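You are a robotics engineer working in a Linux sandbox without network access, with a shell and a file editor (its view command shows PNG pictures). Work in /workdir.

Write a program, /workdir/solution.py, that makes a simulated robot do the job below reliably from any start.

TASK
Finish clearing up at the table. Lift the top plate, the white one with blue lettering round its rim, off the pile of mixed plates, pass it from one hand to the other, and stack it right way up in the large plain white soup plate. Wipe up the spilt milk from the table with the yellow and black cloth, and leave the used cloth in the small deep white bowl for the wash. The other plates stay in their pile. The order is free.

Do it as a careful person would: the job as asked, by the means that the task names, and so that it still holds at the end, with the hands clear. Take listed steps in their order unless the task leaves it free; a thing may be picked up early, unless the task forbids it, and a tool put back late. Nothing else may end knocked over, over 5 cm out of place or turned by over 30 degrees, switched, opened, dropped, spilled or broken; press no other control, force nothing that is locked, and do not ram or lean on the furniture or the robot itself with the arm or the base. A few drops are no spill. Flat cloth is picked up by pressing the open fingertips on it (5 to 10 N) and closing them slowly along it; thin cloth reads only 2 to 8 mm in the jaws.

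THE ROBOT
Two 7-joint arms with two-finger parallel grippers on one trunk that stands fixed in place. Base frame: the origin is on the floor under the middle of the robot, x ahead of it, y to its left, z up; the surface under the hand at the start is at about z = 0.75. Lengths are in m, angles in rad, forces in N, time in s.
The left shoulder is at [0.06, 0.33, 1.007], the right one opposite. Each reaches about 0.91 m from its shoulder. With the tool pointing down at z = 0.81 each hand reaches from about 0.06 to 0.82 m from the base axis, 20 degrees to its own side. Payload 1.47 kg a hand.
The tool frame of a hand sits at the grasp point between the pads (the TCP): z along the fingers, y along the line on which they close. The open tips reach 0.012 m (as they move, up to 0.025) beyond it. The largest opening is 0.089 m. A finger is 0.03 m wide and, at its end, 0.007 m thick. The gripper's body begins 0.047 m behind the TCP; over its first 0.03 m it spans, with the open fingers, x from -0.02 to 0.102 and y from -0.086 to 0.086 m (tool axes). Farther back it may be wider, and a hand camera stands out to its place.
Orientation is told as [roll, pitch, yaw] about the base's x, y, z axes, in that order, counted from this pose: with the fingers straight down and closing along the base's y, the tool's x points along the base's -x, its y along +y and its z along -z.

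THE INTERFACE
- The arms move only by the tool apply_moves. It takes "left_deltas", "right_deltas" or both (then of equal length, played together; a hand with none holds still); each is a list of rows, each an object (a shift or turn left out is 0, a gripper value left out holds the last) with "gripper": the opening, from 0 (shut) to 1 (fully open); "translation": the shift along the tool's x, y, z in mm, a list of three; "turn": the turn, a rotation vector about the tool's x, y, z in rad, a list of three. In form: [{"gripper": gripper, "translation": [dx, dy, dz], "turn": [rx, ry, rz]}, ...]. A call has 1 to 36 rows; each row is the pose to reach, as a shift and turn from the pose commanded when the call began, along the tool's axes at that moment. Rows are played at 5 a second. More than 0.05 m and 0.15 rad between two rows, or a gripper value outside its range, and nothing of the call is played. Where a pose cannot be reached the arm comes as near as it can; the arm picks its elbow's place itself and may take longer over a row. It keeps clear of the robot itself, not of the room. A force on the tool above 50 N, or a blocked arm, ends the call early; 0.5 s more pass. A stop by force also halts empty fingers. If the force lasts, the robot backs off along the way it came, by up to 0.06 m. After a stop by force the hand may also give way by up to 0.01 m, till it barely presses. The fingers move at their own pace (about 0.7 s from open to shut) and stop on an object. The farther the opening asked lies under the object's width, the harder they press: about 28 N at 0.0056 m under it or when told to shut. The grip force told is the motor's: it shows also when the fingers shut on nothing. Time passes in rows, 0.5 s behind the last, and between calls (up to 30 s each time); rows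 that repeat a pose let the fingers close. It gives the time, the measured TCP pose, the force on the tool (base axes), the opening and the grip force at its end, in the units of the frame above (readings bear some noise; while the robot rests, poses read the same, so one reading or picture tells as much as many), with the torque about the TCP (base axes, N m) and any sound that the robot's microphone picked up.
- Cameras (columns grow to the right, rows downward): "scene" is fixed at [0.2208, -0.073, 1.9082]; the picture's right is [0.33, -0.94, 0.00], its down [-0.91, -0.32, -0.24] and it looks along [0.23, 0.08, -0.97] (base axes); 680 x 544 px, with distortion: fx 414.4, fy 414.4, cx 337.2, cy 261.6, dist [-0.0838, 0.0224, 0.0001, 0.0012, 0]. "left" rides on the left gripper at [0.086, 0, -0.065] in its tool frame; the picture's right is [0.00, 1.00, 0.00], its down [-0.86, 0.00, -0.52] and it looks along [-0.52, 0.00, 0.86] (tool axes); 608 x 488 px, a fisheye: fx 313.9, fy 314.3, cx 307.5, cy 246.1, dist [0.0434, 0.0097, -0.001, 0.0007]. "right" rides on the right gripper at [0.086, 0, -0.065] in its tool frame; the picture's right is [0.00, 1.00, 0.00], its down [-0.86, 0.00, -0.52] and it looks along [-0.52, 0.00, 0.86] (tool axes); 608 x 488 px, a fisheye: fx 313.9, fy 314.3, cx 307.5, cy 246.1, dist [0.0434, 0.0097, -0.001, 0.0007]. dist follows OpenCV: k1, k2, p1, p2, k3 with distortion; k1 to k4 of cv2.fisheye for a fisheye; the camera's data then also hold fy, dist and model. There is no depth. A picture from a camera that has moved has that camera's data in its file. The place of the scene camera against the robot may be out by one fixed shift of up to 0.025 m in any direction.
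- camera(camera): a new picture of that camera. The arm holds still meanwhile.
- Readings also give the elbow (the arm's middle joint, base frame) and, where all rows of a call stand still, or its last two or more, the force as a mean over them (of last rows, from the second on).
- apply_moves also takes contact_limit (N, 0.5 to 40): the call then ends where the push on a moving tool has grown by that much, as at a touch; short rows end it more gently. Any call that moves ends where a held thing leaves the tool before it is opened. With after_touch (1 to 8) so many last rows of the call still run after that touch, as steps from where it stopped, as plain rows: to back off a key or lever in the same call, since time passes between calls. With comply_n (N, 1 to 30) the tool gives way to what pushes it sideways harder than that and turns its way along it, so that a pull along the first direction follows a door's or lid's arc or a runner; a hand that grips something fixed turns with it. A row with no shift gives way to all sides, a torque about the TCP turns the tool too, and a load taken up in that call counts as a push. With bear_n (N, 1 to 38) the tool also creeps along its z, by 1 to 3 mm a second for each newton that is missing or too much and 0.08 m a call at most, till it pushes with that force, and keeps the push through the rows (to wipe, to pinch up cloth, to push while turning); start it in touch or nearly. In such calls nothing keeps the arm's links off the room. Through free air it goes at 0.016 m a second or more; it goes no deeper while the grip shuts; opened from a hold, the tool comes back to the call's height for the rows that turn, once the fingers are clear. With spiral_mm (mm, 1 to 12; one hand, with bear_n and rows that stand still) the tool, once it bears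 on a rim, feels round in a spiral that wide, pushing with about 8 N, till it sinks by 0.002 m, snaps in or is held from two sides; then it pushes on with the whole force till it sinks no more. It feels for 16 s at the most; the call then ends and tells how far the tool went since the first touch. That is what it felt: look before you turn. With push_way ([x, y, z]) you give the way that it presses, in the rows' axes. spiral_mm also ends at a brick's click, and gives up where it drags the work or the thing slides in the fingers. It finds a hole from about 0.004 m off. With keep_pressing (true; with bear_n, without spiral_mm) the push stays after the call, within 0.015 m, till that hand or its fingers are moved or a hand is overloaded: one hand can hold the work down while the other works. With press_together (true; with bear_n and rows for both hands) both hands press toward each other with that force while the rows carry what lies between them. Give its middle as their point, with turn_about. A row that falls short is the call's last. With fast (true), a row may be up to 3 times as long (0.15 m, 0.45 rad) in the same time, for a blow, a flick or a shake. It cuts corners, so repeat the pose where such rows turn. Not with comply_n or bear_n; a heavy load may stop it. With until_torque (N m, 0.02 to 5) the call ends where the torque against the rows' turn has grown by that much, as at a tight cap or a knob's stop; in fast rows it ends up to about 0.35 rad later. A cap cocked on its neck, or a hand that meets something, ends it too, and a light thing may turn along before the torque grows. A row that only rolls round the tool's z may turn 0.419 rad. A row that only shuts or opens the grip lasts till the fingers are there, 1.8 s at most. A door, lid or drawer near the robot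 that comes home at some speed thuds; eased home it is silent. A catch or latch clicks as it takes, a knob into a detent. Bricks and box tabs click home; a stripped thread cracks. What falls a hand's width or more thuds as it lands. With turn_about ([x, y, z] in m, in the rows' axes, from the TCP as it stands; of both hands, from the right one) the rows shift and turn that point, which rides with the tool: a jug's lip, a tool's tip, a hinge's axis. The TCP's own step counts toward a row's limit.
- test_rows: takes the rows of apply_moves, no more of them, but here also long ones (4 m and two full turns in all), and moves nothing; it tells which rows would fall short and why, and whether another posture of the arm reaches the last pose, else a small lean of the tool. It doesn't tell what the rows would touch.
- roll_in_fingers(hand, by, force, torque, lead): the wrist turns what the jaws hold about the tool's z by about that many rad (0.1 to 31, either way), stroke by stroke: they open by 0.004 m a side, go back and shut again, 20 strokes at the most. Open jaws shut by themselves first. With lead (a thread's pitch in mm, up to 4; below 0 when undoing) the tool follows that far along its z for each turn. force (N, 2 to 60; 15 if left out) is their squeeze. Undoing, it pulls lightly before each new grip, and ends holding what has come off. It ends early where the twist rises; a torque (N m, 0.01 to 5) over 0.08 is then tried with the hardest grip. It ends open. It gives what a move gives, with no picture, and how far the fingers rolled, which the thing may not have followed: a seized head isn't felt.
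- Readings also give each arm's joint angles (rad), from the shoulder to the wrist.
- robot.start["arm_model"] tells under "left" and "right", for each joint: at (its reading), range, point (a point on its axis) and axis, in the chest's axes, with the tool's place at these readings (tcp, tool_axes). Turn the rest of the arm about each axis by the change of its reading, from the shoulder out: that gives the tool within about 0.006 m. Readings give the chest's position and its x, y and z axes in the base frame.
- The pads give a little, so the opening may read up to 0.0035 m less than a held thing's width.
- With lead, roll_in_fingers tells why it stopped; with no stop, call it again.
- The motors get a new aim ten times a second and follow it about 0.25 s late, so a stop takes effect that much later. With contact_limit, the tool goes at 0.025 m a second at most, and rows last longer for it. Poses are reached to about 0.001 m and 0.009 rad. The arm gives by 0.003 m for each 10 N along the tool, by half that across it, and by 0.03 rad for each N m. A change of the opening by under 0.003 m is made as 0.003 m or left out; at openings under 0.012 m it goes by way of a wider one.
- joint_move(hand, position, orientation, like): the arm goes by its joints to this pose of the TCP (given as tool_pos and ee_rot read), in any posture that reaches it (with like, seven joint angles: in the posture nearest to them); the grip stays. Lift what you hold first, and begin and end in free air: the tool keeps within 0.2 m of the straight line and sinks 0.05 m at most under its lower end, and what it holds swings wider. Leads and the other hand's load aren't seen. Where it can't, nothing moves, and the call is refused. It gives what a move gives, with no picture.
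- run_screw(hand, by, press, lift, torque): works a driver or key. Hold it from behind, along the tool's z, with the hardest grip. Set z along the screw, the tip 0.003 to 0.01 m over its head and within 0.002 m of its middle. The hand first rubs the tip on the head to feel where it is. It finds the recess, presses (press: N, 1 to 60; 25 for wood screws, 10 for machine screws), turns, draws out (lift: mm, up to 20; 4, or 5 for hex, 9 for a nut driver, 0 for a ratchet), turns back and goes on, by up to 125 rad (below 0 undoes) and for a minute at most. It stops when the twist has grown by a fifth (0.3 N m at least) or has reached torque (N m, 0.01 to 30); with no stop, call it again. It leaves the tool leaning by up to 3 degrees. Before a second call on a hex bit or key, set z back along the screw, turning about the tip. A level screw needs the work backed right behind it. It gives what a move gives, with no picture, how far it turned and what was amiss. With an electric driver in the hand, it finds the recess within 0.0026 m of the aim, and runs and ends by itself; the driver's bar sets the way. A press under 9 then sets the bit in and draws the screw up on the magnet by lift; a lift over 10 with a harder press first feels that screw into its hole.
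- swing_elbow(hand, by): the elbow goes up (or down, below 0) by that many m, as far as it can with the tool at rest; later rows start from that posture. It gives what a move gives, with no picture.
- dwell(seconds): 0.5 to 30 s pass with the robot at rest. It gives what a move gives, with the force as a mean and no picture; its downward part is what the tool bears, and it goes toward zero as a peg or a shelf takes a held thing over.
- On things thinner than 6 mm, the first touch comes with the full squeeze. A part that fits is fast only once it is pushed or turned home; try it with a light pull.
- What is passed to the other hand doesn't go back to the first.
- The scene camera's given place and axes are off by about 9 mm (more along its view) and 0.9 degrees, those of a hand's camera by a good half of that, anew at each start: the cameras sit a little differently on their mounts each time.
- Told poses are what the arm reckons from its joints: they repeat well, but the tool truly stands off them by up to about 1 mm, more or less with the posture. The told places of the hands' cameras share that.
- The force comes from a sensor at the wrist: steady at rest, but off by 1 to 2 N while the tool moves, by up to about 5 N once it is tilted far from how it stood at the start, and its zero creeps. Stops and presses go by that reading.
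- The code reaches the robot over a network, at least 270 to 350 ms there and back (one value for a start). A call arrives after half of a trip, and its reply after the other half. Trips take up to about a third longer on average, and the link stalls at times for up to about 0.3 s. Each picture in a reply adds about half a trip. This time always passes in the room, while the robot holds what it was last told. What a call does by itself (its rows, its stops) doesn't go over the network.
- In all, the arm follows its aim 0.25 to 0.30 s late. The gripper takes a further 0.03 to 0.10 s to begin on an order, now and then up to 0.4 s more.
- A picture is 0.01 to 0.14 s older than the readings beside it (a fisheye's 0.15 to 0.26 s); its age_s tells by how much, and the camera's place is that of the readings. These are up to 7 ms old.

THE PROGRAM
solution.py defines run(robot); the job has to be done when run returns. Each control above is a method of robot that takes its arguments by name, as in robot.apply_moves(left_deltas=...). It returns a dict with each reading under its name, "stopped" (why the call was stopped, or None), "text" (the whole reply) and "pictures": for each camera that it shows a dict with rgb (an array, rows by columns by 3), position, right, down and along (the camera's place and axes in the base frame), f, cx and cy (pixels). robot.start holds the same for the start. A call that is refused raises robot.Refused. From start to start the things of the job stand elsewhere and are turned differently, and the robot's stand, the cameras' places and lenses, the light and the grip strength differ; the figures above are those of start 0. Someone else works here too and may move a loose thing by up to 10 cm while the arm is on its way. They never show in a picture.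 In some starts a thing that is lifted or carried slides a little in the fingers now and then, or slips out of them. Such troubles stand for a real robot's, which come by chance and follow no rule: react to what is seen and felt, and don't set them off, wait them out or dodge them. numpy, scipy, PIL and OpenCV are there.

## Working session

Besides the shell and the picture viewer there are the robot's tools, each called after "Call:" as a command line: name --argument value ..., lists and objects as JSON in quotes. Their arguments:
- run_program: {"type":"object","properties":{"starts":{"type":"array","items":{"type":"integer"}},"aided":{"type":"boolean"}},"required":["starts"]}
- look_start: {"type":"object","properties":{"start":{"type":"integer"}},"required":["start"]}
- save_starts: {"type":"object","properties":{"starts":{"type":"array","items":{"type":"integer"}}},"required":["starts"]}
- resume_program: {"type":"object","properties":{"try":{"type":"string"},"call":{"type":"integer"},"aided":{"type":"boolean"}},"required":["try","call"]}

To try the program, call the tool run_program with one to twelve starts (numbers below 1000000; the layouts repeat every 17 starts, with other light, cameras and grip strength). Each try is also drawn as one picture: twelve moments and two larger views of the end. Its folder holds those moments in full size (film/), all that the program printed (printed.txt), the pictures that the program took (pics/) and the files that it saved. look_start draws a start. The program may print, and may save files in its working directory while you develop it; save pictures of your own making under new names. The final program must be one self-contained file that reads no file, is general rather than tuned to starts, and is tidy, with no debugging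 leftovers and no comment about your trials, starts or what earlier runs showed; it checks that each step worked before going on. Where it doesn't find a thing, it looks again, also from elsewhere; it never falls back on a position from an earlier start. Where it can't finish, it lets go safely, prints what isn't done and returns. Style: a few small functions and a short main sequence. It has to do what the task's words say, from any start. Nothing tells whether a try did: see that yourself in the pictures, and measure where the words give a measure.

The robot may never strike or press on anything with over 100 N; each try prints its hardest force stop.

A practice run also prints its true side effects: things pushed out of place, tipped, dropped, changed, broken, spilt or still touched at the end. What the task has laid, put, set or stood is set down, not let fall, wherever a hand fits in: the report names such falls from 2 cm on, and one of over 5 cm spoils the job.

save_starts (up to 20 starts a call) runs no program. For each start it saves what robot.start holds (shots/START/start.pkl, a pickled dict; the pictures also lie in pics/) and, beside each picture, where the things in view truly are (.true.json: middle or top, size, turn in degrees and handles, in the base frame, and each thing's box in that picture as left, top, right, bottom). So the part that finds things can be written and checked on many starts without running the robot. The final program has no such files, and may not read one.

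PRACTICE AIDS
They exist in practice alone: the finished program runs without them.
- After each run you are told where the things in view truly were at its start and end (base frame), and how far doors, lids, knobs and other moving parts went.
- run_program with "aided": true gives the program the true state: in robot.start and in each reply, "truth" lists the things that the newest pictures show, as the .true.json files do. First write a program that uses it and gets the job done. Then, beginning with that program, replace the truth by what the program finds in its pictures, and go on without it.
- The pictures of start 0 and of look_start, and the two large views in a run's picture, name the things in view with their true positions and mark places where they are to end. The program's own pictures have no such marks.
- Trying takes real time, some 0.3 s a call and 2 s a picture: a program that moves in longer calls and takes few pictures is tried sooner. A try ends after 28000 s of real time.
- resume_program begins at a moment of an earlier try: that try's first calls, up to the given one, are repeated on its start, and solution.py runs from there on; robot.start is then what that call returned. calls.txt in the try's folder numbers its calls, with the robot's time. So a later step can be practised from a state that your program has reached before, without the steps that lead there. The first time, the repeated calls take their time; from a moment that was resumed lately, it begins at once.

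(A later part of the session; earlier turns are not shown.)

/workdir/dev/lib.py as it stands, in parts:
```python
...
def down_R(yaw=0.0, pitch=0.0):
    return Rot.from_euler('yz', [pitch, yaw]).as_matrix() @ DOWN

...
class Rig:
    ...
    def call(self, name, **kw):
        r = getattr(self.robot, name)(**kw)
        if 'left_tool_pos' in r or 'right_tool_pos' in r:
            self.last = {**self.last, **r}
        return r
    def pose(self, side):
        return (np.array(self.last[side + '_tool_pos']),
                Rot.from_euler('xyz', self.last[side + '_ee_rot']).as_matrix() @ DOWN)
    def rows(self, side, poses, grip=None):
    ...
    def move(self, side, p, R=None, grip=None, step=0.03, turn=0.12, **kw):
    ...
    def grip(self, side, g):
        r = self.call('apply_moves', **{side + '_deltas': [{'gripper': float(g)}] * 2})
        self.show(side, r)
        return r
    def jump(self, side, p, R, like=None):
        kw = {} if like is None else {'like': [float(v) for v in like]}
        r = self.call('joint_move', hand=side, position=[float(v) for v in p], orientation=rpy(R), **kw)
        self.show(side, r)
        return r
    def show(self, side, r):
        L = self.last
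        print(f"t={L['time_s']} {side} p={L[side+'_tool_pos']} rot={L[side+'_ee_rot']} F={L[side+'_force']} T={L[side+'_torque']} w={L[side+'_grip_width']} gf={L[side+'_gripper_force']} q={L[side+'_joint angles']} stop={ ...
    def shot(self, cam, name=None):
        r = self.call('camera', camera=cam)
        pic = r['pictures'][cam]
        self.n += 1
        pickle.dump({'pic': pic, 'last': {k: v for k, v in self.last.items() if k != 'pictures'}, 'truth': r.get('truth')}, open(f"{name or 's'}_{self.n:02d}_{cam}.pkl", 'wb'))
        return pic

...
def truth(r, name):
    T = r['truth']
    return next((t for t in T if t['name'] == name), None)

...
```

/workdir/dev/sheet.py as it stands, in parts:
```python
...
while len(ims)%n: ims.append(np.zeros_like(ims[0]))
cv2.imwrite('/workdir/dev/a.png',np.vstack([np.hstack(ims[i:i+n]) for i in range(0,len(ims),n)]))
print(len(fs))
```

Call:
run_program --starts '[0,1,3,4]' --aided true

```text
start 0: the program ran to its end; ended at 32 s after 20 calls; force stops 0; side effects: plate print is still touched; picture: runs/004_start0/film.png
truly, at the start (base frame, m): lettered plate middle [0.832, 0.437, 0.821], turned -90.0 degrees; large soup plate middle [0.84, 0.01, 0.769], turned 160.0 degrees; microfibre cloth middle [0.665, -0.087, 0.768], its own corners [[0.556, -0.054, 0.755], [0.665, -0.09, 0.753], [0.713, -0.127, 0.753], [0.667, -0.09, 0.791]], 31% lying open; cereal bowl middle [0.331, -0.302, 0.784], turned -108.0 degrees; hanging loop middle [0.704, -0.155, 0.753]
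truly, at the end (base frame, m): lettered plate middle [0.851, 0.431, 0.879], turned -90.0 degrees; large soup plate middle [0.84, 0.01, 0.769], turned 160.0 degrees; microfibre cloth middle [0.665, -0.087, 0.768], its own corners [[0.556, -0.054, 0.755], [0.665, -0.09, 0.753], [0.713, -0.127, 0.753], [0.667, -0.09, 0.791]], 31% lying open; cereal bowl middle [0.331, -0.302, 0.784], turned -108.0 degrees; flowered plate middle [0.841, 0.434, 0.814], turned -78.0 degrees; ribbed plate middle [0.839, 0.435, 0.806], turned -115.0 degrees; ribbed plate middle [0.838, 0.436, 0.8], turned -50.0 degrees; plastic plate middle [0.837, 0.436, 0.794], turned -89.0 degrees; glazed plate middle [0.836, 0.437, 0.784], turned -14.0 degrees; glazed plate middle [0.834, 0.437, 0.775], turned -70.0 degrees; small soup plate middle [0.832, 0.437, 0.766], turned -90.0 degrees; door handle middle [1.068, 0.331, 1.03], turned to -0.0 degrees (shut 0.0, open 40.0); hanging loop middle [0.704, -0.155, 0.753]
truly, parts that move: door handle turns from 0 (shut) to 40 (open) degrees: -0 at the start, -0 to -0 on the way, -0 at the end
0.008 0.27 0.0
   in: plate [0. 0. 0.] tilt 0 [0.803, 0.839] | flowered [-1. -1. -8.] tilt 0 [0.795, 0.831] | tip r 0.0930 F [-0.6, 0.2, 0.2] stop False
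   up: plate [0. 0. 1.] tilt 1 [0.802, 0.842] | flowered [-1. -1. -8.] tilt 0 [0.795, 0.831] | tip r 0.0929 F [-0.1, 0.2, -0.9] stop False
   up: plate [0. 0. 3.] tilt 3 [0.8, 0.848] | flowered [-1.  0. -8.] tilt 0 [0.795, 0.831] | tip r 0.0933 F [-0.3, 0.4, -1.5] stop False
   up: plate [0. 0. 6.] tilt 5 [0.798, 0.856] | flowered [-1.  0. -7.] tilt 1 [0.794, 0.833] | tip r 0.0927 F [-1.1, 0.5, -1.6] stop False
   fw: plate [2. 0. 4.] tilt 6 [0.795, 0.855] | flowered [ 0. -1. -5.] tilt 4 [0.789, 0.843] | tip r 0.0914 F [-1.0, 0.4, -1.4] stop False
   fw: plate [ 3. -1.  5.] tilt 6 [0.795, 0.857] | flowered [ 1. -1. -5.] tilt 4 [0.79, 0.843] | tip r 0.0875 F [-1.7, 0.7, -1.1] stop False
   fw: plate [ 4. -1.  6.] tilt 7 [0.796, 0.858] | flowered [ 1.  0. -5.] tilt 4 [0.79, 0.842] | tip r 0.0852 F [-1.6, 0.7, -1.1] stop False
   fw: plate [ 6. -1.  6.] tilt 7 [0.797, 0.858] | flowered [ 3. -1. -5.] tilt 4 [0.79, 0.841] | tip r 0.0832 F [-2.7, 1.2, -0.6] stop False
   fw: plate [10. -2.  7.] tilt 7 [0.796, 0.859] | flowered [ 6. -2. -5.] tilt 4 [0.79, 0.842] | tip r 0.0836 F [-4.0, 1.1, -0.3] stop False
   fw: plate [14. -3.  6.] tilt 6 [0.797, 0.858] | flowered [10. -3. -5.] tilt 3 [0.792, 0.84] | tip r 0.0840 F [-4.8, 1.6, 0.0] stop False
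   shut: plate [16. -5. 11.] tilt 7 [0.798, 0.866] | flowered [12. -4. -3.] tilt 5 [0.789, 0.847] | tip r 0.0854 F [-2.2, 0.9, -0.1] stop False
   lift: plate [19. -6. 58.] tilt 3 [0.854, 0.904] | flowered [ 9. -3. -7.] tilt 1 [0.795, 0.833] | tip r 0.0876 F [-0.5, 0.0, -2.8] stop False

start 1: the program ran to its end; ended at 33 s after 20 calls; force stops 0; side effects: plate print is still touched; picture: runs/004_start1/film.png
truly, at the start (base frame, m): lettered plate middle [0.832, 0.437, 0.821], turned -90.0 degrees; large soup plate middle [0.84, 0.01, 0.769], turned 160.0 degrees; microfibre cloth middle [0.665, -0.087, 0.768], its own corners [[0.556, -0.054, 0.755], [0.665, -0.09, 0.753], [0.713, -0.127, 0.753], [0.667, -0.09, 0.791]], 31% lying open; cereal bowl middle [0.455, -0.288, 0.784], turned -132.0 degrees; hanging loop middle [0.704, -0.155, 0.753]
truly, at the end (base frame, m): lettered plate middle [0.85, 0.432, 0.877], turned -90.0 degrees; large soup plate middle [0.84, 0.01, 0.769], turned 160.0 degrees; microfibre cloth middle [0.665, -0.087, 0.768], its own corners [[0.556, -0.054, 0.755], [0.665, -0.09, 0.753], [0.713, -0.127, 0.753], [0.667, -0.09, 0.791]], 31% lying open; cereal bowl middle [0.455, -0.288, 0.784], turned -132.0 degrees; flowered plate middle [0.842, 0.434, 0.814], turned -78.0 degrees; ribbed plate middle [0.839, 0.435, 0.806], turned -116.0 degrees; ribbed plate middle [0.838, 0.436, 0.8], turned -50.0 degrees; plastic plate middle [0.837, 0.436, 0.794], turned -89.0 degrees; glazed plate middle [0.836, 0.437, 0.784], turned -14.0 degrees; glazed plate middle [0.834, 0.437, 0.775], turned -70.0 degrees; small soup plate middle [0.832, 0.437, 0.766], turned -90.0 degrees; door handle middle [1.068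, 0.331, 1.03], turned to -0.0 degrees (shut 0.0, open 40.0); hanging loop middle [0.704, -0.155, 0.753]
truly, parts that move: door handle turns from 0 (shut) to 40 (open) degrees: -0 at the start, -0 to -0 on the way, -0 at the end
0.012 0.27 0.27
   in: plate [0. 0. 0.] tilt 0 [0.803, 0.839] | flowered [-1. -1. -8.] tilt 0 [0.795, 0.831] | tip r 0.0926 F [-1.2, -0.9, 1.0] stop False
   up: plate [0. 0. 1.] tilt 1 [0.802, 0.842] | flowered [-1.  0. -8.] tilt 0 [0.795, 0.831] | tip r 0.0940 F [-1.1, -1.1, 0.1] stop False
   up: plate [0. 0. 4.] tilt 4 [0.799, 0.851] | flowered [-1. -1. -7.] tilt 1 [0.794, 0.834] | tip r 0.0923 F [-1.9, -0.9, -0.4] stop False
   up: plate [-1.  0.  8.] tilt 6 [0.799, 0.858] | flowered [-1.  0. -8.] tilt 0 [0.795, 0.831] | tip r 0.0914 F [-1.2, -0.9, -0.3] stop False
   fw: plate [2. 0. 5.] tilt 7 [0.795, 0.858] | flowered [ 0. -1. -5.] tilt 4 [0.79, 0.843] | tip r 0.0913 F [-1.7, -0.5, -0.6] stop False
   fw: plate [ 3. -1.  5.] tilt 6 [0.796, 0.857] | flowered [ 1. -1. -5.] tilt 4 [0.791, 0.841] | tip r 0.0886 F [-2.5, -0.4, -0.3] stop False
   fw: plate [ 4. -1.  6.] tilt 6 [0.797, 0.858] | flowered [ 1. -1. -5.] tilt 4 [0.79, 0.841] | tip r 0.0844 F [-2.2, -0.3, -0.3] stop False
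   fw: plate [ 6. -2.  6.] tilt 6 [0.797, 0.858] | flowered [ 2. -1. -6.] tilt 3 [0.791, 0.84] | tip r 0.0836 F [-3.5, 0.2, 0.4] stop False
   fw: plate [10. -2.  6.] tilt 6 [0.797, 0.857] | flowered [ 6. -2. -6.] tilt 3 [0.791, 0.839] | tip r 0.0838 F [-4.3, -0.1, 0.3] stop False
   fw: plate [13. -3.  6.] tilt 4 [0.8, 0.853] | flowered [10. -3. -6.] tilt 2 [0.794, 0.835] | tip r 0.0833 F [-5.5, 0.8, 0.7] stop False
   shut: plate [15. -5.  9.] tilt 6 [0.798, 0.861] | flowered [11. -4. -4.] tilt 4 [0.791, 0.843] | tip r 0.0851 F [-3.6, -0.1, 1.0] stop False
   lift: plate [18. -5. 56.] tilt 3 [0.852, 0.902] | flowered [10. -3. -7.] tilt 1 [0.794, 0.833] | tip r 0.0869 F [-1.0, -1.1, -1.9] stop False

start 3: the program ran to its end; ended at 32 s after 20 calls; force stops 0; side effects: plate print is still touched; picture: runs/004_start3/film.png
truly, at the start (base frame, m): lettered plate middle [0.832, 0.437, 0.821], turned -90.0 degrees; large soup plate middle [0.84, 0.01, 0.769], turned 160.0 degrees; microfibre cloth middle [0.665, -0.087, 0.768], its own corners [[0.556, -0.054, 0.755], [0.665, -0.09, 0.753], [0.713, -0.127, 0.753], [0.667, -0.09, 0.791]], 31% lying open; cereal bowl middle [0.377, -0.32, 0.784], turned -32.0 degrees; hanging loop middle [0.704, -0.155, 0.753]
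truly, at the end (base frame, m): lettered plate middle [0.849, 0.431, 0.873], turned -91.0 degrees; large soup plate middle [0.84, 0.01, 0.769], turned 160.0 degrees; microfibre cloth middle [0.665, -0.087, 0.768], its own corners [[0.556, -0.054, 0.755], [0.665, -0.09, 0.753], [0.713, -0.127, 0.753], [0.667, -0.09, 0.791]], 31% lying open; cereal bowl middle [0.377, -0.32, 0.784], turned -32.0 degrees; flowered plate middle [0.843, 0.433, 0.814], turned -77.0 degrees; ribbed plate middle [0.839, 0.435, 0.806], turned -114.0 degrees; ribbed plate middle [0.838, 0.436, 0.8], turned -49.0 degrees; plastic plate middle [0.837, 0.436, 0.794], turned -89.0 degrees; glazed plate middle [0.836, 0.437, 0.784], turned -14.0 degrees; glazed plate middle [0.834, 0.437, 0.775], turned -70.0 degrees; small soup plate middle [0.832, 0.437, 0.766], turned -90.0 degrees; door handle middle [1.068, 0.331, 1.03], turned to -0.0 degrees (shut 0.0, open 40.0); hanging loop middle [0.704, -0.155, 0.753]
truly, parts that move: door handle turns from 0 (shut) to 40 (open) degrees: -0 at the start, -0 to -0 on the way, -0 at the end
0.008 0.12 0.0
   in: plate [2. 0. 0.] tilt 0 [0.803, 0.84] | flowered [ 1. -1. -8.] tilt 0 [0.795, 0.831] | tip r 0.0965 F [-2.0, -0.1, 0.1] stop False
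   up: plate [2. 0. 0.] tilt 0 [0.803, 0.84] | flowered [ 1. -1. -8.] tilt 0 [0.795, 0.831] | tip r 0.0959 F [-0.5, -0.9, -1.1] stop False
   up: plate [1. 0. 2.] tilt 2 [0.8, 0.846] | flowered [ 1. -1. -8.] tilt 0 [0.795, 0.831] | tip r 0.0952 F [0.1, -0.9, -2.0] stop False
   up: plate [1. 0. 4.] tilt 4 [0.799, 0.852] | flowered [ 1. -1. -7.] tilt 1 [0.794, 0.833] | tip r 0.0955 F [-0.7, -0.6, -1.9] stop False
   fw: plate [4. 0. 4.] tilt 5 [0.797, 0.853] | flowered [ 2. -1. -5.] tilt 3 [0.791, 0.84] | tip r 0.0942 F [-1.1, -0.3, -1.8] stop False
   fw: plate [ 4. -1.  4.] tilt 5 [0.797, 0.854] | flowered [ 2. -1. -6.] tilt 3 [0.791, 0.84] | tip r 0.0907 F [-1.3, -0.3, -1.6] stop False
   fw: plate [ 5. -1.  5.] tilt 5 [0.797, 0.855] | flowered [ 2. -1. -6.] tilt 3 [0.792, 0.839] | tip r 0.0871 F [-0.5, -0.4, -1.7] stop False
   fw: plate [ 6. -1.  6.] tilt 6 [0.797, 0.857] | flowered [ 3. -1. -5.] tilt 3 [0.791, 0.84] | tip r 0.0858 F [-2.6, 0.4, -1.3] stop False
   fw: plate [11. -2.  6.] tilt 6 [0.797, 0.856] | flowered [ 8. -2. -5.] tilt 3 [0.791, 0.84] | tip r 0.0861 F [-4.0, 0.4, -0.7] stop False
   fw: plate [16. -3.  7.] tilt 5 [0.799, 0.857] | flowered [13. -3. -4.] tilt 3 [0.793, 0.841] | tip r 0.0860 F [-4.2, 0.5, -0.6] stop False
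   shut: plate [17. -5.  9.] tilt 7 [0.796, 0.864] | flowered [14. -4. -2.] tilt 5 [0.79, 0.847] | tip r 0.0865 F [-1.3, -0.6, -0.5] stop False
   lift: plate [18. -6. 53.] tilt 6 [0.843, 0.904] | flowered [11. -4. -7.] tilt 1 [0.794, 0.835] | tip r 0.0880 F [0.1, -0.8, -3.5] stop False

start 4: the program ran to its end; ended at 34 s after 20 calls; force stops 0; side effects: plate print is still touched; picture: runs/004_start4/film.png
truly, at the start (base frame, m): lettered plate middle [0.832, 0.437, 0.821], turned -90.0 degrees; large soup plate middle [0.84, 0.01, 0.769], turned 160.0 degrees; microfibre cloth middle [0.665, -0.087, 0.768], its own corners [[0.556, -0.054, 0.755], [0.665, -0.09, 0.753], [0.713, -0.127, 0.753], [0.667, -0.09, 0.791]], 31% lying open; cereal bowl middle [0.352, -0.267, 0.784], turned -90.0 degrees
truly, at the end (base frame, m): lettered plate middle [0.844, 0.434, 0.888], turned -91.0 degrees; large soup plate middle [0.84, 0.01, 0.769], turned 160.0 degrees; microfibre cloth middle [0.665, -0.087, 0.768], its own corners [[0.556, -0.054, 0.755], [0.665, -0.09, 0.753], [0.713, -0.127, 0.753], [0.667, -0.09, 0.791]], 31% lying open; cereal bowl middle [0.352, -0.267, 0.784], turned -90.0 degrees; flowered plate middle [0.832, 0.437, 0.813], turned -79.0 degrees; ribbed plate middle [0.831, 0.437, 0.806], turned -115.0 degrees; ribbed plate middle [0.83, 0.438, 0.8], turned -50.0 degrees; plastic plate middle [0.831, 0.439, 0.794], turned -90.0 degrees; glazed plate middle [0.831, 0.438, 0.784], turned -15.0 degrees; glazed plate middle [0.831, 0.438, 0.775], turned -70.0 degrees; small soup plate middle [0.832, 0.437, 0.766], turned -90.0 degrees; door handle middle [1.068, 0.331, 1.03], turned to -0.0 degrees (shut 0.0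, open 40.0)
truly, parts that move: door handle turns from 0 (shut) to 40 (open) degrees: -0 at the start, -0 to -0 on the way, -0 at the end
0.016 0.35 0.2
   in: plate [0. 0. 0.] tilt 0 [0.803, 0.839] | flowered [-1. -1. -8.] tilt 0 [0.795, 0.831] | tip r 0.0921 F [0.1, 0.0, 0.2] stop False
   up: plate [0. 0. 2.] tilt 2 [0.8, 0.845] | flowered [-1.  0. -8.] tilt 0 [0.795, 0.832] | tip r 0.0925 F [-1.1, 0.4, -0.8] stop False
   up: plate [0. 0. 6.] tilt 5 [0.799, 0.855] | flowered [-1.  0. -8.] tilt 0 [0.795, 0.831] | tip r 0.0919 F [-0.1, 0.3, -1.1] stop False
   up: plate [-1.  0.  9.] tilt 7 [0.798, 0.863] | flowered [-1.  0. -8.] tilt 0 [0.795, 0.831] | tip r 0.0907 F [0.5, 0.0, -1.4] stop False
   fw: plate [2. 0. 8.] tilt 8 [0.795, 0.863] | flowered [ 0.  0. -5.] tilt 4 [0.791, 0.841] | tip r 0.0904 F [-0.3, 0.4, -1.4] stop False
   fw: plate [ 5. -1.  7.] tilt 7 [0.795, 0.862] | flowered [ 1.  0. -5.] tilt 4 [0.79, 0.842] | tip r 0.0895 F [-0.5, 0.1, -0.6] stop False
   fw: plate [ 6. -1.  8.] tilt 8 [0.795, 0.863] | flowered [ 1.  0. -5.] tilt 4 [0.79, 0.842] | tip r 0.0865 F [-1.1, 0.5, -0.8] stop False
   fw: plate [ 6. -1.  9.] tilt 8 [0.796, 0.864] | flowered [ 1.  0. -5.] tilt 4 [0.79, 0.842] | tip r 0.0820 F [-1.1, 0.4, -1.0] stop False
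   fw: plate [ 7. -2.  9.] tilt 8 [0.796, 0.865] | flowered [ 1.  0. -5.] tilt 4 [0.79, 0.841] | tip r 0.0795 F [-1.0, 0.5, -1.3] stop False
   fw: plate [ 8. -2. 11.] tilt 8 [0.798, 0.865] | flowered [ 0.  0. -6.] tilt 3 [0.792, 0.838] | tip r 0.0762 F [-1.2, 0.6, -0.9] stop False
   shut: plate [13. -4. 26.] tilt 3 [0.823, 0.87] | flowered [ 0.  0. -8.] tilt 0 [0.795, 0.831] | tip r 0.0811 F [0.5, 0.2, 0.1] stop False
   lift: plate [13. -3. 68.] tilt 2 [0.867, 0.911] | flowered [ 0.  0. -8.] tilt 0 [0.795, 0.831] | tip r 0.0815 F [0.4, 0.1, -2.6] stop False
```

```bash
cd /workdir; for d in $(ls -d runs/* | tail -4); do echo $d; cat $d/printed.txt; done
```

```text
runs/004_start0
0.008 0.27 0.0
   in: plate [0. 0. 0.] tilt 0 [0.803, 0.839] | flowered [-1. -1. -8.] tilt 0 [0.795, 0.831] | tip r 0.0930 F [-0.6, 0.2, 0.2] stop False
   up: plate [0. 0. 1.] tilt 1 [0.802, 0.842] | flowered [-1. -1. -8.] tilt 0 [0.795, 0.831] | tip r 0.0929 F [-0.1, 0.2, -0.9] stop False
   up: plate [0. 0. 3.] tilt 3 [0.8, 0.848] | flowered [-1.  0. -8.] tilt 0 [0.795, 0.831] | tip r 0.0933 F [-0.3, 0.4, -1.5] stop False
   up: plate [0. 0. 6.] tilt 5 [0.798, 0.856] | flowered [-1.  0. -7.] tilt 1 [0.794, 0.833] | tip r 0.0927 F [-1.1, 0.5, -1.6] stop False
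   fw: plate [2. 0. 4.] tilt 6 [0.795, 0.855] | flowered [ 0. -1. -5.] tilt 4 [0.789, 0.843] | tip r 0.0914 F [-1.0, 0.4, -1.4] stop False
   fw: plate [ 3. -1.  5.] tilt 6 [0.795, 0.857] | flowered [ 1. -1. -5.] tilt 4 [0.79, 0.843] | tip r 0.0875 F [-1.7, 0.7, -1.1] stop False
   fw: plate [ 4. -1.  6.] tilt 7 [0.796, 0.858] | flowered [ 1.  0. -5.] tilt 4 [0.79, 0.842] | tip r 0.0852 F [-1.6, 0.7, -1.1] stop False
   fw: plate [ 6. -1.  6.] tilt 7 [0.797, 0.858] | flowered [ 3. -1. -5.] tilt 4 [0.79, 0.841] | tip r 0.0832 F [-2.7, 1.2, -0.6] stop False
   fw: plate [10. -2.  7.] tilt 7 [0.796, 0.859] | flowered [ 6. -2. -5.] tilt 4 [0.79, 0.842] | tip r 0.0836 F [-4.0, 1.1, -0.3] stop False
   fw: plate [14. -3.  6.] tilt 6 [0.797, 0.858] | flowered [10. -3. -5.] tilt 3 [0.792, 0.84] | tip r 0.0840 F [-4.8, 1.6, 0.0] stop False
   shut: plate [16. -5. 11.] tilt 7 [0.798, 0.866] | flowered [12. -4. -3.] tilt 5 [0.789, 0.847] | tip r 0.0854 F [-2.2, 0.9, -0.1] stop False
   lift: plate [19. -6. 58.] tilt 3 [0.854, 0.904] | flowered [ 9. -3. -7.] tilt 1 [0.795, 0.833] | tip r 0.0876 F [-0.5, 0.0, -2.8] stop False
runs/004_start1
0.012 0.27 0.27
   in: plate [0. 0. 0.] tilt 0 [0.803, 0.839] | flowered [-1. -1. -8.] tilt 0 [0.795, 0.831] | tip r 0.0926 F [-1.2, -0.9, 1.0] stop False
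   up: plate [0. 0. 1.] tilt 1 [0.802, 0.842] | flowered [-1.  0. -8.] tilt 0 [0.795, 0.831] | tip r 0.0940 F [-1.1, -1.1, 0.1] stop False
   up: plate [0. 0. 4.] tilt 4 [0.799, 0.851] | flowered [-1. -1. -7.] tilt 1 [0.794, 0.834] | tip r 0.0923 F [-1.9, -0.9, -0.4] stop False
   up: plate [-1.  0.  8.] tilt 6 [0.799, 0.858] | flowered [-1.  0. -8.] tilt 0 [0.795, 0.831] | tip r 0.0914 F [-1.2, -0.9, -0.3] stop False
   fw: plate [2. 0. 5.] tilt 7 [0.795, 0.858] | flowered [ 0. -1. -5.] tilt 4 [0.79, 0.843] | tip r 0.0913 F [-1.7, -0.5, -0.6] stop False
   fw: plate [ 3. -1.  5.] tilt 6 [0.796, 0.857] | flowered [ 1. -1. -5.] tilt 4 [0.791, 0.841] | tip r 0.0886 F [-2.5, -0.4, -0.3] stop False
   fw: plate [ 4. -1.  6.] tilt 6 [0.797, 0.858] | flowered [ 1. -1. -5.] tilt 4 [0.79, 0.841] | tip r 0.0844 F [-2.2, -0.3, -0.3] stop False
   fw: plate [ 6. -2.  6.] tilt 6 [0.797, 0.858] | flowered [ 2. -1. -6.] tilt 3 [0.791, 0.84] | tip r 0.0836 F [-3.5, 0.2, 0.4] stop False
   fw: plate [10. -2.  6.] tilt 6 [0.797, 0.857] | flowered [ 6. -2. -6.] tilt 3 [0.791, 0.839] | tip r 0.0838 F [-4.3, -0.1, 0.3] stop False
   fw: plate [13. -3.  6.] tilt 4 [0.8, 0.853] | flowered [10. -3. -6.] tilt 2 [0.794, 0.835] | tip r 0.0833 F [-5.5, 0.8, 0.7] stop False
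   shut: plate [15. -5.  9.] tilt 6 [0.798, 0.861] | flowered [11. -4. -4.] tilt 4 [0.791, 0.843] | tip r 0.0851 F [-3.6, -0.1, 1.0] stop False
   lift: plate [18. -5. 56.] tilt 3 [0.852, 0.902] | flowered [10. -3. -7.] tilt 1 [0.794, 0.833] | tip r 0.0869 F [-1.0, -1.1, -1.9] stop False
runs/004_start3
0.008 0.12 0.0
   in: plate [2. 0. 0.] tilt 0 [0.803, 0.84] | flowered [ 1. -1. -8.] tilt 0 [0.795, 0.831] | tip r 0.0965 F [-2.0, -0.1, 0.1] stop False
   up: plate [2. 0. 0.] tilt 0 [0.803, 0.84] | flowered [ 1. -1. -8.] tilt 0 [0.795, 0.831] | tip r 0.0959 F [-0.5, -0.9, -1.1] stop False
   up: plate [1. 0. 2.] tilt 2 [0.8, 0.846] | flowered [ 1. -1. -8.] tilt 0 [0.795, 0.831] | tip r 0.0952 F [0.1, -0.9, -2.0] stop False
   up: plate [1. 0. 4.] tilt 4 [0.799, 0.852] | flowered [ 1. -1. -7.] tilt 1 [0.794, 0.833] | tip r 0.0955 F [-0.7, -0.6, -1.9] stop False
   fw: plate [4. 0. 4.] tilt 5 [0.797, 0.853] | flowered [ 2. -1. -5.] tilt 3 [0.791, 0.84] | tip r 0.0942 F [-1.1, -0.3, -1.8] stop False
   fw: plate [ 4. -1.  4.] tilt 5 [0.797, 0.854] | flowered [ 2. -1. -6.] tilt 3 [0.791, 0.84] | tip r 0.0907 F [-1.3, -0.3, -1.6] stop False
   fw: plate [ 5. -1.  5.] tilt 5 [0.797, 0.855] | flowered [ 2. -1. -6.] tilt 3 [0.792, 0.839] | tip r 0.0871 F [-0.5, -0.4, -1.7] stop False
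   fw: plate [ 6. -1.  6.] tilt 6 [0.797, 0.857] | flowered [ 3. -1. -5.] tilt 3 [0.791, 0.84] | tip r 0.0858 F [-2.6, 0.4, -1.3] stop False
   fw: plate [11. -2.  6.] tilt 6 [0.797, 0.856] | flowered [ 8. -2. -5.] tilt 3 [0.791, 0.84] | tip r 0.0861 F [-4.0, 0.4, -0.7] stop False
   fw: plate [16. -3.  7.] tilt 5 [0.799, 0.857] | flowered [13. -3. -4.] tilt 3 [0.793, 0.841] | tip r 0.0860 F [-4.2, 0.5, -0.6] stop False
   shut: plate [17. -5.  9.] tilt 7 [0.796, 0.864] | flowered [14. -4. -2.] tilt 5 [0.79, 0.847] | tip r 0.0865 F [-1.3, -0.6, -0.5] stop False
   lift: plate [18. -6. 53.] tilt 6 [0.843, 0.904] | flowered [11. -4. -7.] tilt 1 [0.794, 0.835] | tip r 0.0880 F [0.1, -0.8, -3.5] stop False
runs/004_start4
0.016 0.35 0.2
   in: plate [0. 0. 0.] tilt 0 [0.803, 0.839] | flowered [-1. -1. -8.] tilt 0 [0.795, 0.831] | tip r 0.0921 F [0.1, 0.0, 0.2] stop False
   up: plate [0. 0. 2.] tilt 2 [0.8, 0.845] | flowered [-1.  0. -8.] tilt 0 [0.795, 0.832] | tip r 0.0925 F [-1.1, 0.4, -0.8] stop False
   up: plate [0. 0. 6.] tilt 5 [0.799, 0.855] | flowered [-1.  0. -8.] tilt 0 [0.795, 0.831] | tip r 0.0919 F [-0.1, 0.3, -1.1] stop False
   up: plate [-1.  0.  9.] tilt 7 [0.798, 0.863] | flowered [-1.  0. -8.] tilt 0 [0.795, 0.831] | tip r 0.0907 F [0.5, 0.0, -1.4] stop False
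   fw: plate [2. 0. 8.] tilt 8 [0.795, 0.863] | flowered [ 0.  0. -5.] tilt 4 [0.791, 0.841] | tip r 0.0904 F [-0.3, 0.4, -1.4] stop False
   fw: plate [ 5. -1.  7.] tilt 7 [0.795, 0.862] | flowered [ 1.  0. -5.] tilt 4 [0.79, 0.842] | tip r 0.0895 F [-0.5, 0.1, -0.6] stop False
   fw: plate [ 6. -1.  8.] tilt 8 [0.795, 0.863] | flowered [ 1.  0. -5.] tilt 4 [0.79, 0.842] | tip r 0.0865 F [-1.1, 0.5, -0.8] stop False
   fw: plate [ 6. -1.  9.] tilt 8 [0.796, 0.864] | flowered [ 1.  0. -5.] tilt 4 [0.79, 0.842] | tip r 0.0820 F [-1.1, 0.4, -1.0] stop False
   fw: plate [ 7. -2.  9.] tilt 8 [0.796, 0.865] | flowered [ 1.  0. -5.] tilt 4 [0.79, 0.841] | tip r 0.0795 F [-1.0, 0.5, -1.3] stop False
   fw: plate [ 8. -2. 11.] tilt 8 [0.798, 0.865] | flowered [ 0.  0. -6.] tilt 3 [0.792, 0.838] | tip r 0.0762 F [-1.2, 0.6, -0.9] stop False
   shut: plate [13. -4. 26.] tilt 3 [0.823, 0.87] | flowered [ 0.  0. -8.] tilt 0 [0.795, 0.831] | tip r 0.0811 F [0.5, 0.2, 0.1] stop False
   lift: plate [13. -3. 68.] tilt 2 [0.867, 0.911] | flowered [ 0.  0. -8.] tilt 0 [0.795, 0.831] | tip r 0.0815 F [0.4, 0.1, -2.6] stop False
```

```bash
cd /workdir; cat >> dev/lib.py <<'EOF'

def project(pic, pts):
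    pts = np.asarray(pts, float)
    v = (pts - pic['position']) @ np.array([pic['right'], pic['down'], pic['along']]).T
    k = pic['dist']
    if pic['model'] == 'fisheye':
        r = np.hypot(v[..., 0], v[..., 1]) + 1e-12
        t = np.arctan2(r, v[..., 2])
        s = t * (1 + k[0] * t ** 2 + k[1] * t ** 4 + k[2] * t ** 6 + k[3] * t ** 8) / r
        x, y = v[..., 0] * s, v[..., 1] * s
        bad = t > 1.3
    else:
        z = np.maximum(v[..., 2], 1e-6)
        a, b = v[..., 0] / z, v[..., 1] / z
        q = a * a + b * b
        s = 1 + k[0] * q + k[1] * q ** 2 + k[4] * q ** 3
        x = a * s + 2 * k[2] * a * b + k[3] * (q + 2 * a * a)
        y = b * s + k[2] * (q + 2 * b * b) + 2 * k[3] * a * b
        bad = q > 2.0
    uv = np.stack([pic['f'] * x + pic['cx'], pic['fy'] * y + pic['cy']], -1)
    uv[bad] = -1000
    return uv

def warp(pic, z, x0=0.15, x1=1.1, y0=-0.7, y1=0.7, res=0.002):
    xs, ys = np.arange(x1, x0, -res), np.arange(y1, y0, -res)
    X, Y = np.meshgrid(xs, ys, indexing='ij')
    uv = project(pic, np.stack([X, Y, np.full_like(X, z)], -1)).astype(np.float32)
    return cv2.remap(pic['rgb'], uv[..., 0], uv[..., 1], cv2.INTER_LINEAR), X, Y
EOF
python3 - <<'EOF'
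import sys; sys.path.insert(0,'dev')
from lib import *
ims=[]
for s in range(17):
    d=pickle.load(open(f'shots/{s}/start.pkl','rb'))
    im,X,Y=warp(d['pictures']['scene'],0.75,res=0.003)
    im=im[:,:,::-1].copy()
    for x in np.arange(.2,1.1,.1):
        for y in np.arange(-.6,.7,.1): cv2.circle(im,(int((.7-y)/.003),int((1.1-x)/.003)),1,(255,0,0),-1)
    cv2.putText(im,str(s),(10,30),0,1,(0,0,255),2); ims.append(im)
ims+= [np.zeros_like(im)]*3
cv2.imwrite('dev/a.png',np.vstack([np.hstack(ims[i:i+4]) for i in range(0,20,4)]))
EOF
```

```text
(no output)
```

View /workdir/dev/a.png

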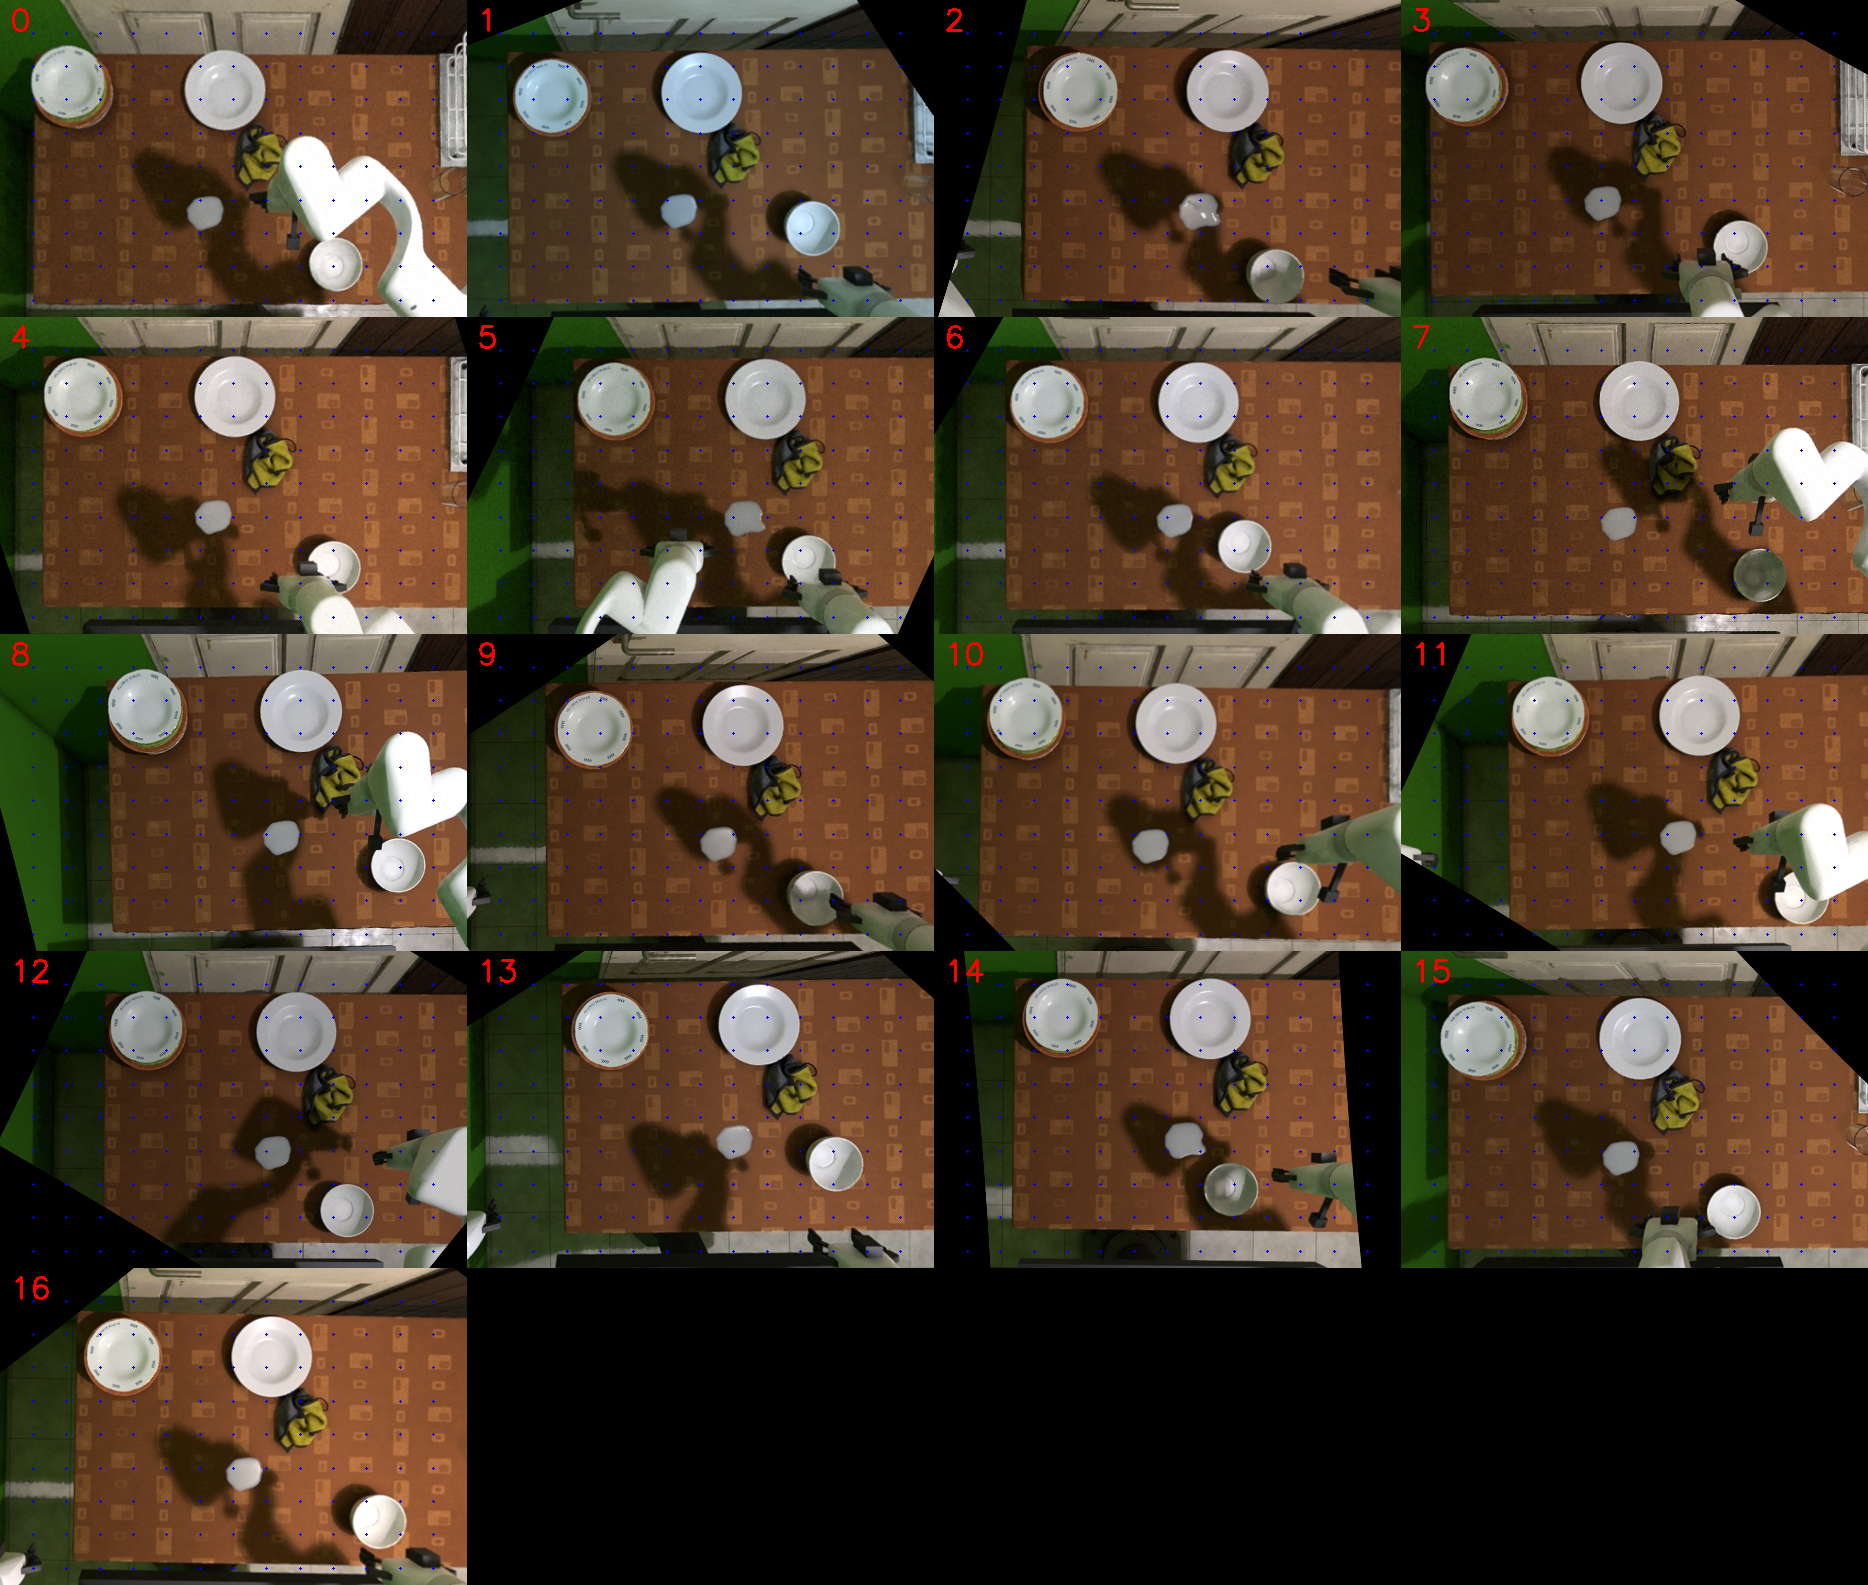

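```bash
cd /workdir; cat > dev/e4.py <<'EOF'

def cl(g):
    t = truth(g.last, 'microfibre cloth')
    print('    ', t and {k: v for k, v in t.items() if k not in ('name', 'box')})

def run(robot):
    g = Rig(robot)
    c = np.array(truth(robot.start, 'microfibre cloth')['centre'])
    b = np.array(truth(robot.start, 'cereal bowl')['centre'])
    m = np.array([c[0] - 0.19, c[1] + 0.165, 0.75])
    R = down_R(np.pi)
    g.jump('right', [0.5, c[1], 1.0], R, [0.4, 0.1, 0, 1.7, 0, 1.4, 0.4])
    g.shot('right')
    g.jump('left', [0.42, 0.42, 0.92], down_R(-1.4, -0.6))
    g.move('right', [c[0], c[1], 0.9], R)
    g.shot('right')
    g.move('right', [c[0], c[1], 0.82], R)
    g.move('right', [c[0], c[1], 0.762], R, step=0.004, contact_limit=4)
    g.shot('right'); cl(g)
    r = g.call('apply_moves', right_deltas=[{'gripper': float(v)} for v in np.r_[1, 1, 1, np.linspace(1, 0, 12), 0, 0]], bear_n=6)
    g.show('right', r); cl(g)
    g.shot('right')
    g.move('right', [c[0], c[1], 0.97], R, step=0.015)
    g.shot('right'); g.shot('left'); cl(g)
    g.move('right', [m[0], m[1], 0.97], R, step=0.02)
    g.shot('left'); cl(g)
    g.move('right', [m[0], m[1], 0.83], R, step=0.01)
    g.move('right', [m[0], m[1], 0.77], R, step=0.004, contact_limit=4)
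    g.shot('left'); g.shot('right'); cl(g)
    p, _ = g.pose('right')
    poses = [(p + 0.045 * min(1, k / 10) * np.array([np.cos(k * 0.4), np.sin(k * 0.4), 0]), R) for k in range(1, 33)]
    r = g.call('apply_moves', right_deltas=g.rows('right', poses), bear_n=6)
    g.show('right', r); cl(g); print(r['text'])
    g.shot('left'); g.shot('right')
    p, _ = g.pose('right')
    g.move('right', [p[0], p[1], 1.0], R, step=0.015)
    g.shot('left'); cl(g)
    g.move('right', [b[0], b[1], 1.0], R, step=0.02)
    g.shot('left'); g.shot('scene'); g.shot('right'); cl(g)
    g.move('right', [b[0], b[1], 0.82], R, step=0.008)
    g.shot('left'); g.shot('right'); cl(g)
    g.grip('right', 0.6)
    g.move('right', [b[0], b[1], 1.0], R, step=0.015)
    g.shot('left'); g.shot('scene'); g.shot('right'); cl(g)
EOF
cat dev/lib.py dev/e4.py > solution.py
```

```text
(no output)
```

Call:
run_program --starts '[0]' --aided true

```text
start 0: the program ran to its end; ended at 71 s after 36 calls; force stops 0; side effects: none; picture: runs/005_start0/film.png
truly, at the start (base frame, m): lettered plate middle [0.832, 0.437, 0.821], turned -90.0 degrees; large soup plate middle [0.84, 0.01, 0.769], turned 160.0 degrees; microfibre cloth middle [0.665, -0.087, 0.768], its own corners [[0.556, -0.054, 0.755], [0.665, -0.09, 0.753], [0.713, -0.127, 0.753], [0.667, -0.09, 0.791]], 31% lying open; cereal bowl middle [0.331, -0.302, 0.784], turned -108.0 degrees; hanging loop middle [0.704, -0.155, 0.753]
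truly, at the end (base frame, m): lettered plate middle [0.832, 0.437, 0.821], turned -90.0 degrees; large soup plate middle [0.84, 0.01, 0.769], turned 160.0 degrees; microfibre cloth middle [0.334, -0.298, 0.795], its own corners [[0.345, -0.281, 0.76], [0.329, -0.298, 0.791], [0.363, -0.354, 0.798], [0.33, -0.257, 0.822]], 20% lying open; cereal bowl middle [0.331, -0.302, 0.784], turned -108.0 degrees; hanging loop middle [0.346, -0.359, 0.798]; flowered plate middle [0.831, 0.436, 0.813], turned -78.0 degrees; ribbed plate middle [0.83, 0.437, 0.806], turned -115.0 degrees; ribbed plate middle [0.829, 0.438, 0.8], turned -50.0 degrees; plastic plate middle [0.83, 0.439, 0.794], turned -90.0 degrees; glazed plate middle [0.831, 0.438, 0.784], turned -15.0 degrees; glazed plate middle [0.831, 0.438, 0.775], turned -70.0 degrees; small soup plate middle [0.832, 0.437, 0.766], turned -90.0 degrees
truly, parts that move: room door turns from 0 (shut) to 85 (open) degrees: 0 at the start, 0 to 0 on the way, 0 at the end
ght_torque: [-0.15, -0.02, 0.02]
right_grip_width: 0.017
right_gripper_force: 26.2
right_joint angles: [0.684, 0.728, 0.065, 1.539, -0.063, 0.885, 0.778]
right_elbow: [0.239, -0.179, 1.191]
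right joints allow a turn about the tool's z of: [2.793, -4.363]
chest position: [-0.0002, -0.0001, 1.0071]
chest axes: [[1.0, 0.0, 0.0001], [0.0, 1.0, 0.0001], [-0.0001, -0.0001, 1.0]]
t=51.3 right p=[0.5192, 0.0871, 0.9965] rot=[-0.005, -0.005, 3.14] F=[0.2, 0.0, -1.2] T=[-0.02, 0.03, 0.0] w=0.017 gf=25.7 q=[0.675, 0.531, 0.086, 1.234, -0.037, 1.379, 0.759] stop=None pics=[]
     {'centre': [0.523, 0.09, 0.969], 'corners': [[0.609, 0.102, 1.007], [0.463, 0.136, 0.955], [0.453, 0.094, 0.955], [0.569, 0.038, 0.961]], 'top_z': 1.02, 'own_corners': [[0.503, 0.136, 0.887], [0.515, 0.089, 0.976], [0.569, 0.038, 0.961], [0.52, 0.088, 1.02]], 'lies_open': 0.17}
t=57.0 right p=[0.3324, -0.3027, 1.0003] rot=[0.0, 0.005, 3.14] F=[0.2, 0.3, -0.2] T=[-0.02, 0.04, 0.01] w=0.017 gf=26.0 q=[0.363, -0.74, -0.204, 2.555, -0.143, 1.312, 0.248] stop=None pics=[]
     {'centre': [0.336, -0.3, 0.973], 'corners': [[0.422, -0.285, 1.01], [0.277, -0.253, 0.96], [0.267, -0.296, 0.959], [0.382, -0.352, 0.965]], 'top_z': 1.024, 'own_corners': [[0.32, -0.252, 0.892], [0.329, -0.302, 0.98], [0.382, -0.352, 0.965], [0.334, -0.301, 1.024]], 'lies_open': 0.17}
t=63.8 right p=[0.3309, -0.3024, 0.82] rot=[0.0, 0.001, -3.135] F=[0.2, 0.0, 0.0] T=[0.0, 0.03, -0.01] w=0.017 gf=25.9 q=[0.339, -0.424, -0.278, 2.916, -0.19, 0.641, 0.23] stop=None pics=[]
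     {'centre': [0.334, -0.301, 0.801], 'corners': [[0.405, -0.288, 0.853], [0.283, -0.253, 0.821], [0.271, -0.31, 0.81], [0.365, -0.354, 0.801]], 'top_z': 0.861, 'own_corners': [[0.345, -0.282, 0.761], [0.327, -0.301, 0.799], [0.365, -0.354, 0.801], [0.331, -0.304, 0.843]], 'lies_open': 0.17}
t=66.3 right p=[0.331, -0.3023, 0.8198] rot=[0.0, 0.001, -3.135] F=[0.1, 0.2, 0.0] T=[-0.03, 0.02, 0.0] w=0.0533 gf=0.1 q=[0.339, -0.424, -0.278, 2.916, -0.19, 0.641, 0.23] stop=None pics=[]
t=69.8 right p=[0.3312, -0.3014, 0.9999] rot=[0.002, 0.0, 3.141] F=[0.0, 0.0, -0.3] T=[0.0, 0.0, -0.01] w=0.0533 gf=0.1 q=[0.354, -0.737, -0.192, 2.555, -0.136, 1.316, 0.246] stop=None pics=[]
     {'centre': [0.334, -0.298, 0.795], 'corners': [[0.401, -0.316, 0.831], [0.382, -0.259, 0.818], [0.259, -0.277, 0.83], [0.302, -0.347, 0.799]], 'top_z': 0.857, 'own_corners': [[0.345, -0.281, 0.76], [0.329, -0.298, 0.791], [0.363, -0.354, 0.798], [0.33, -0.257, 0.822]], 'lies_open': 0.2}
```

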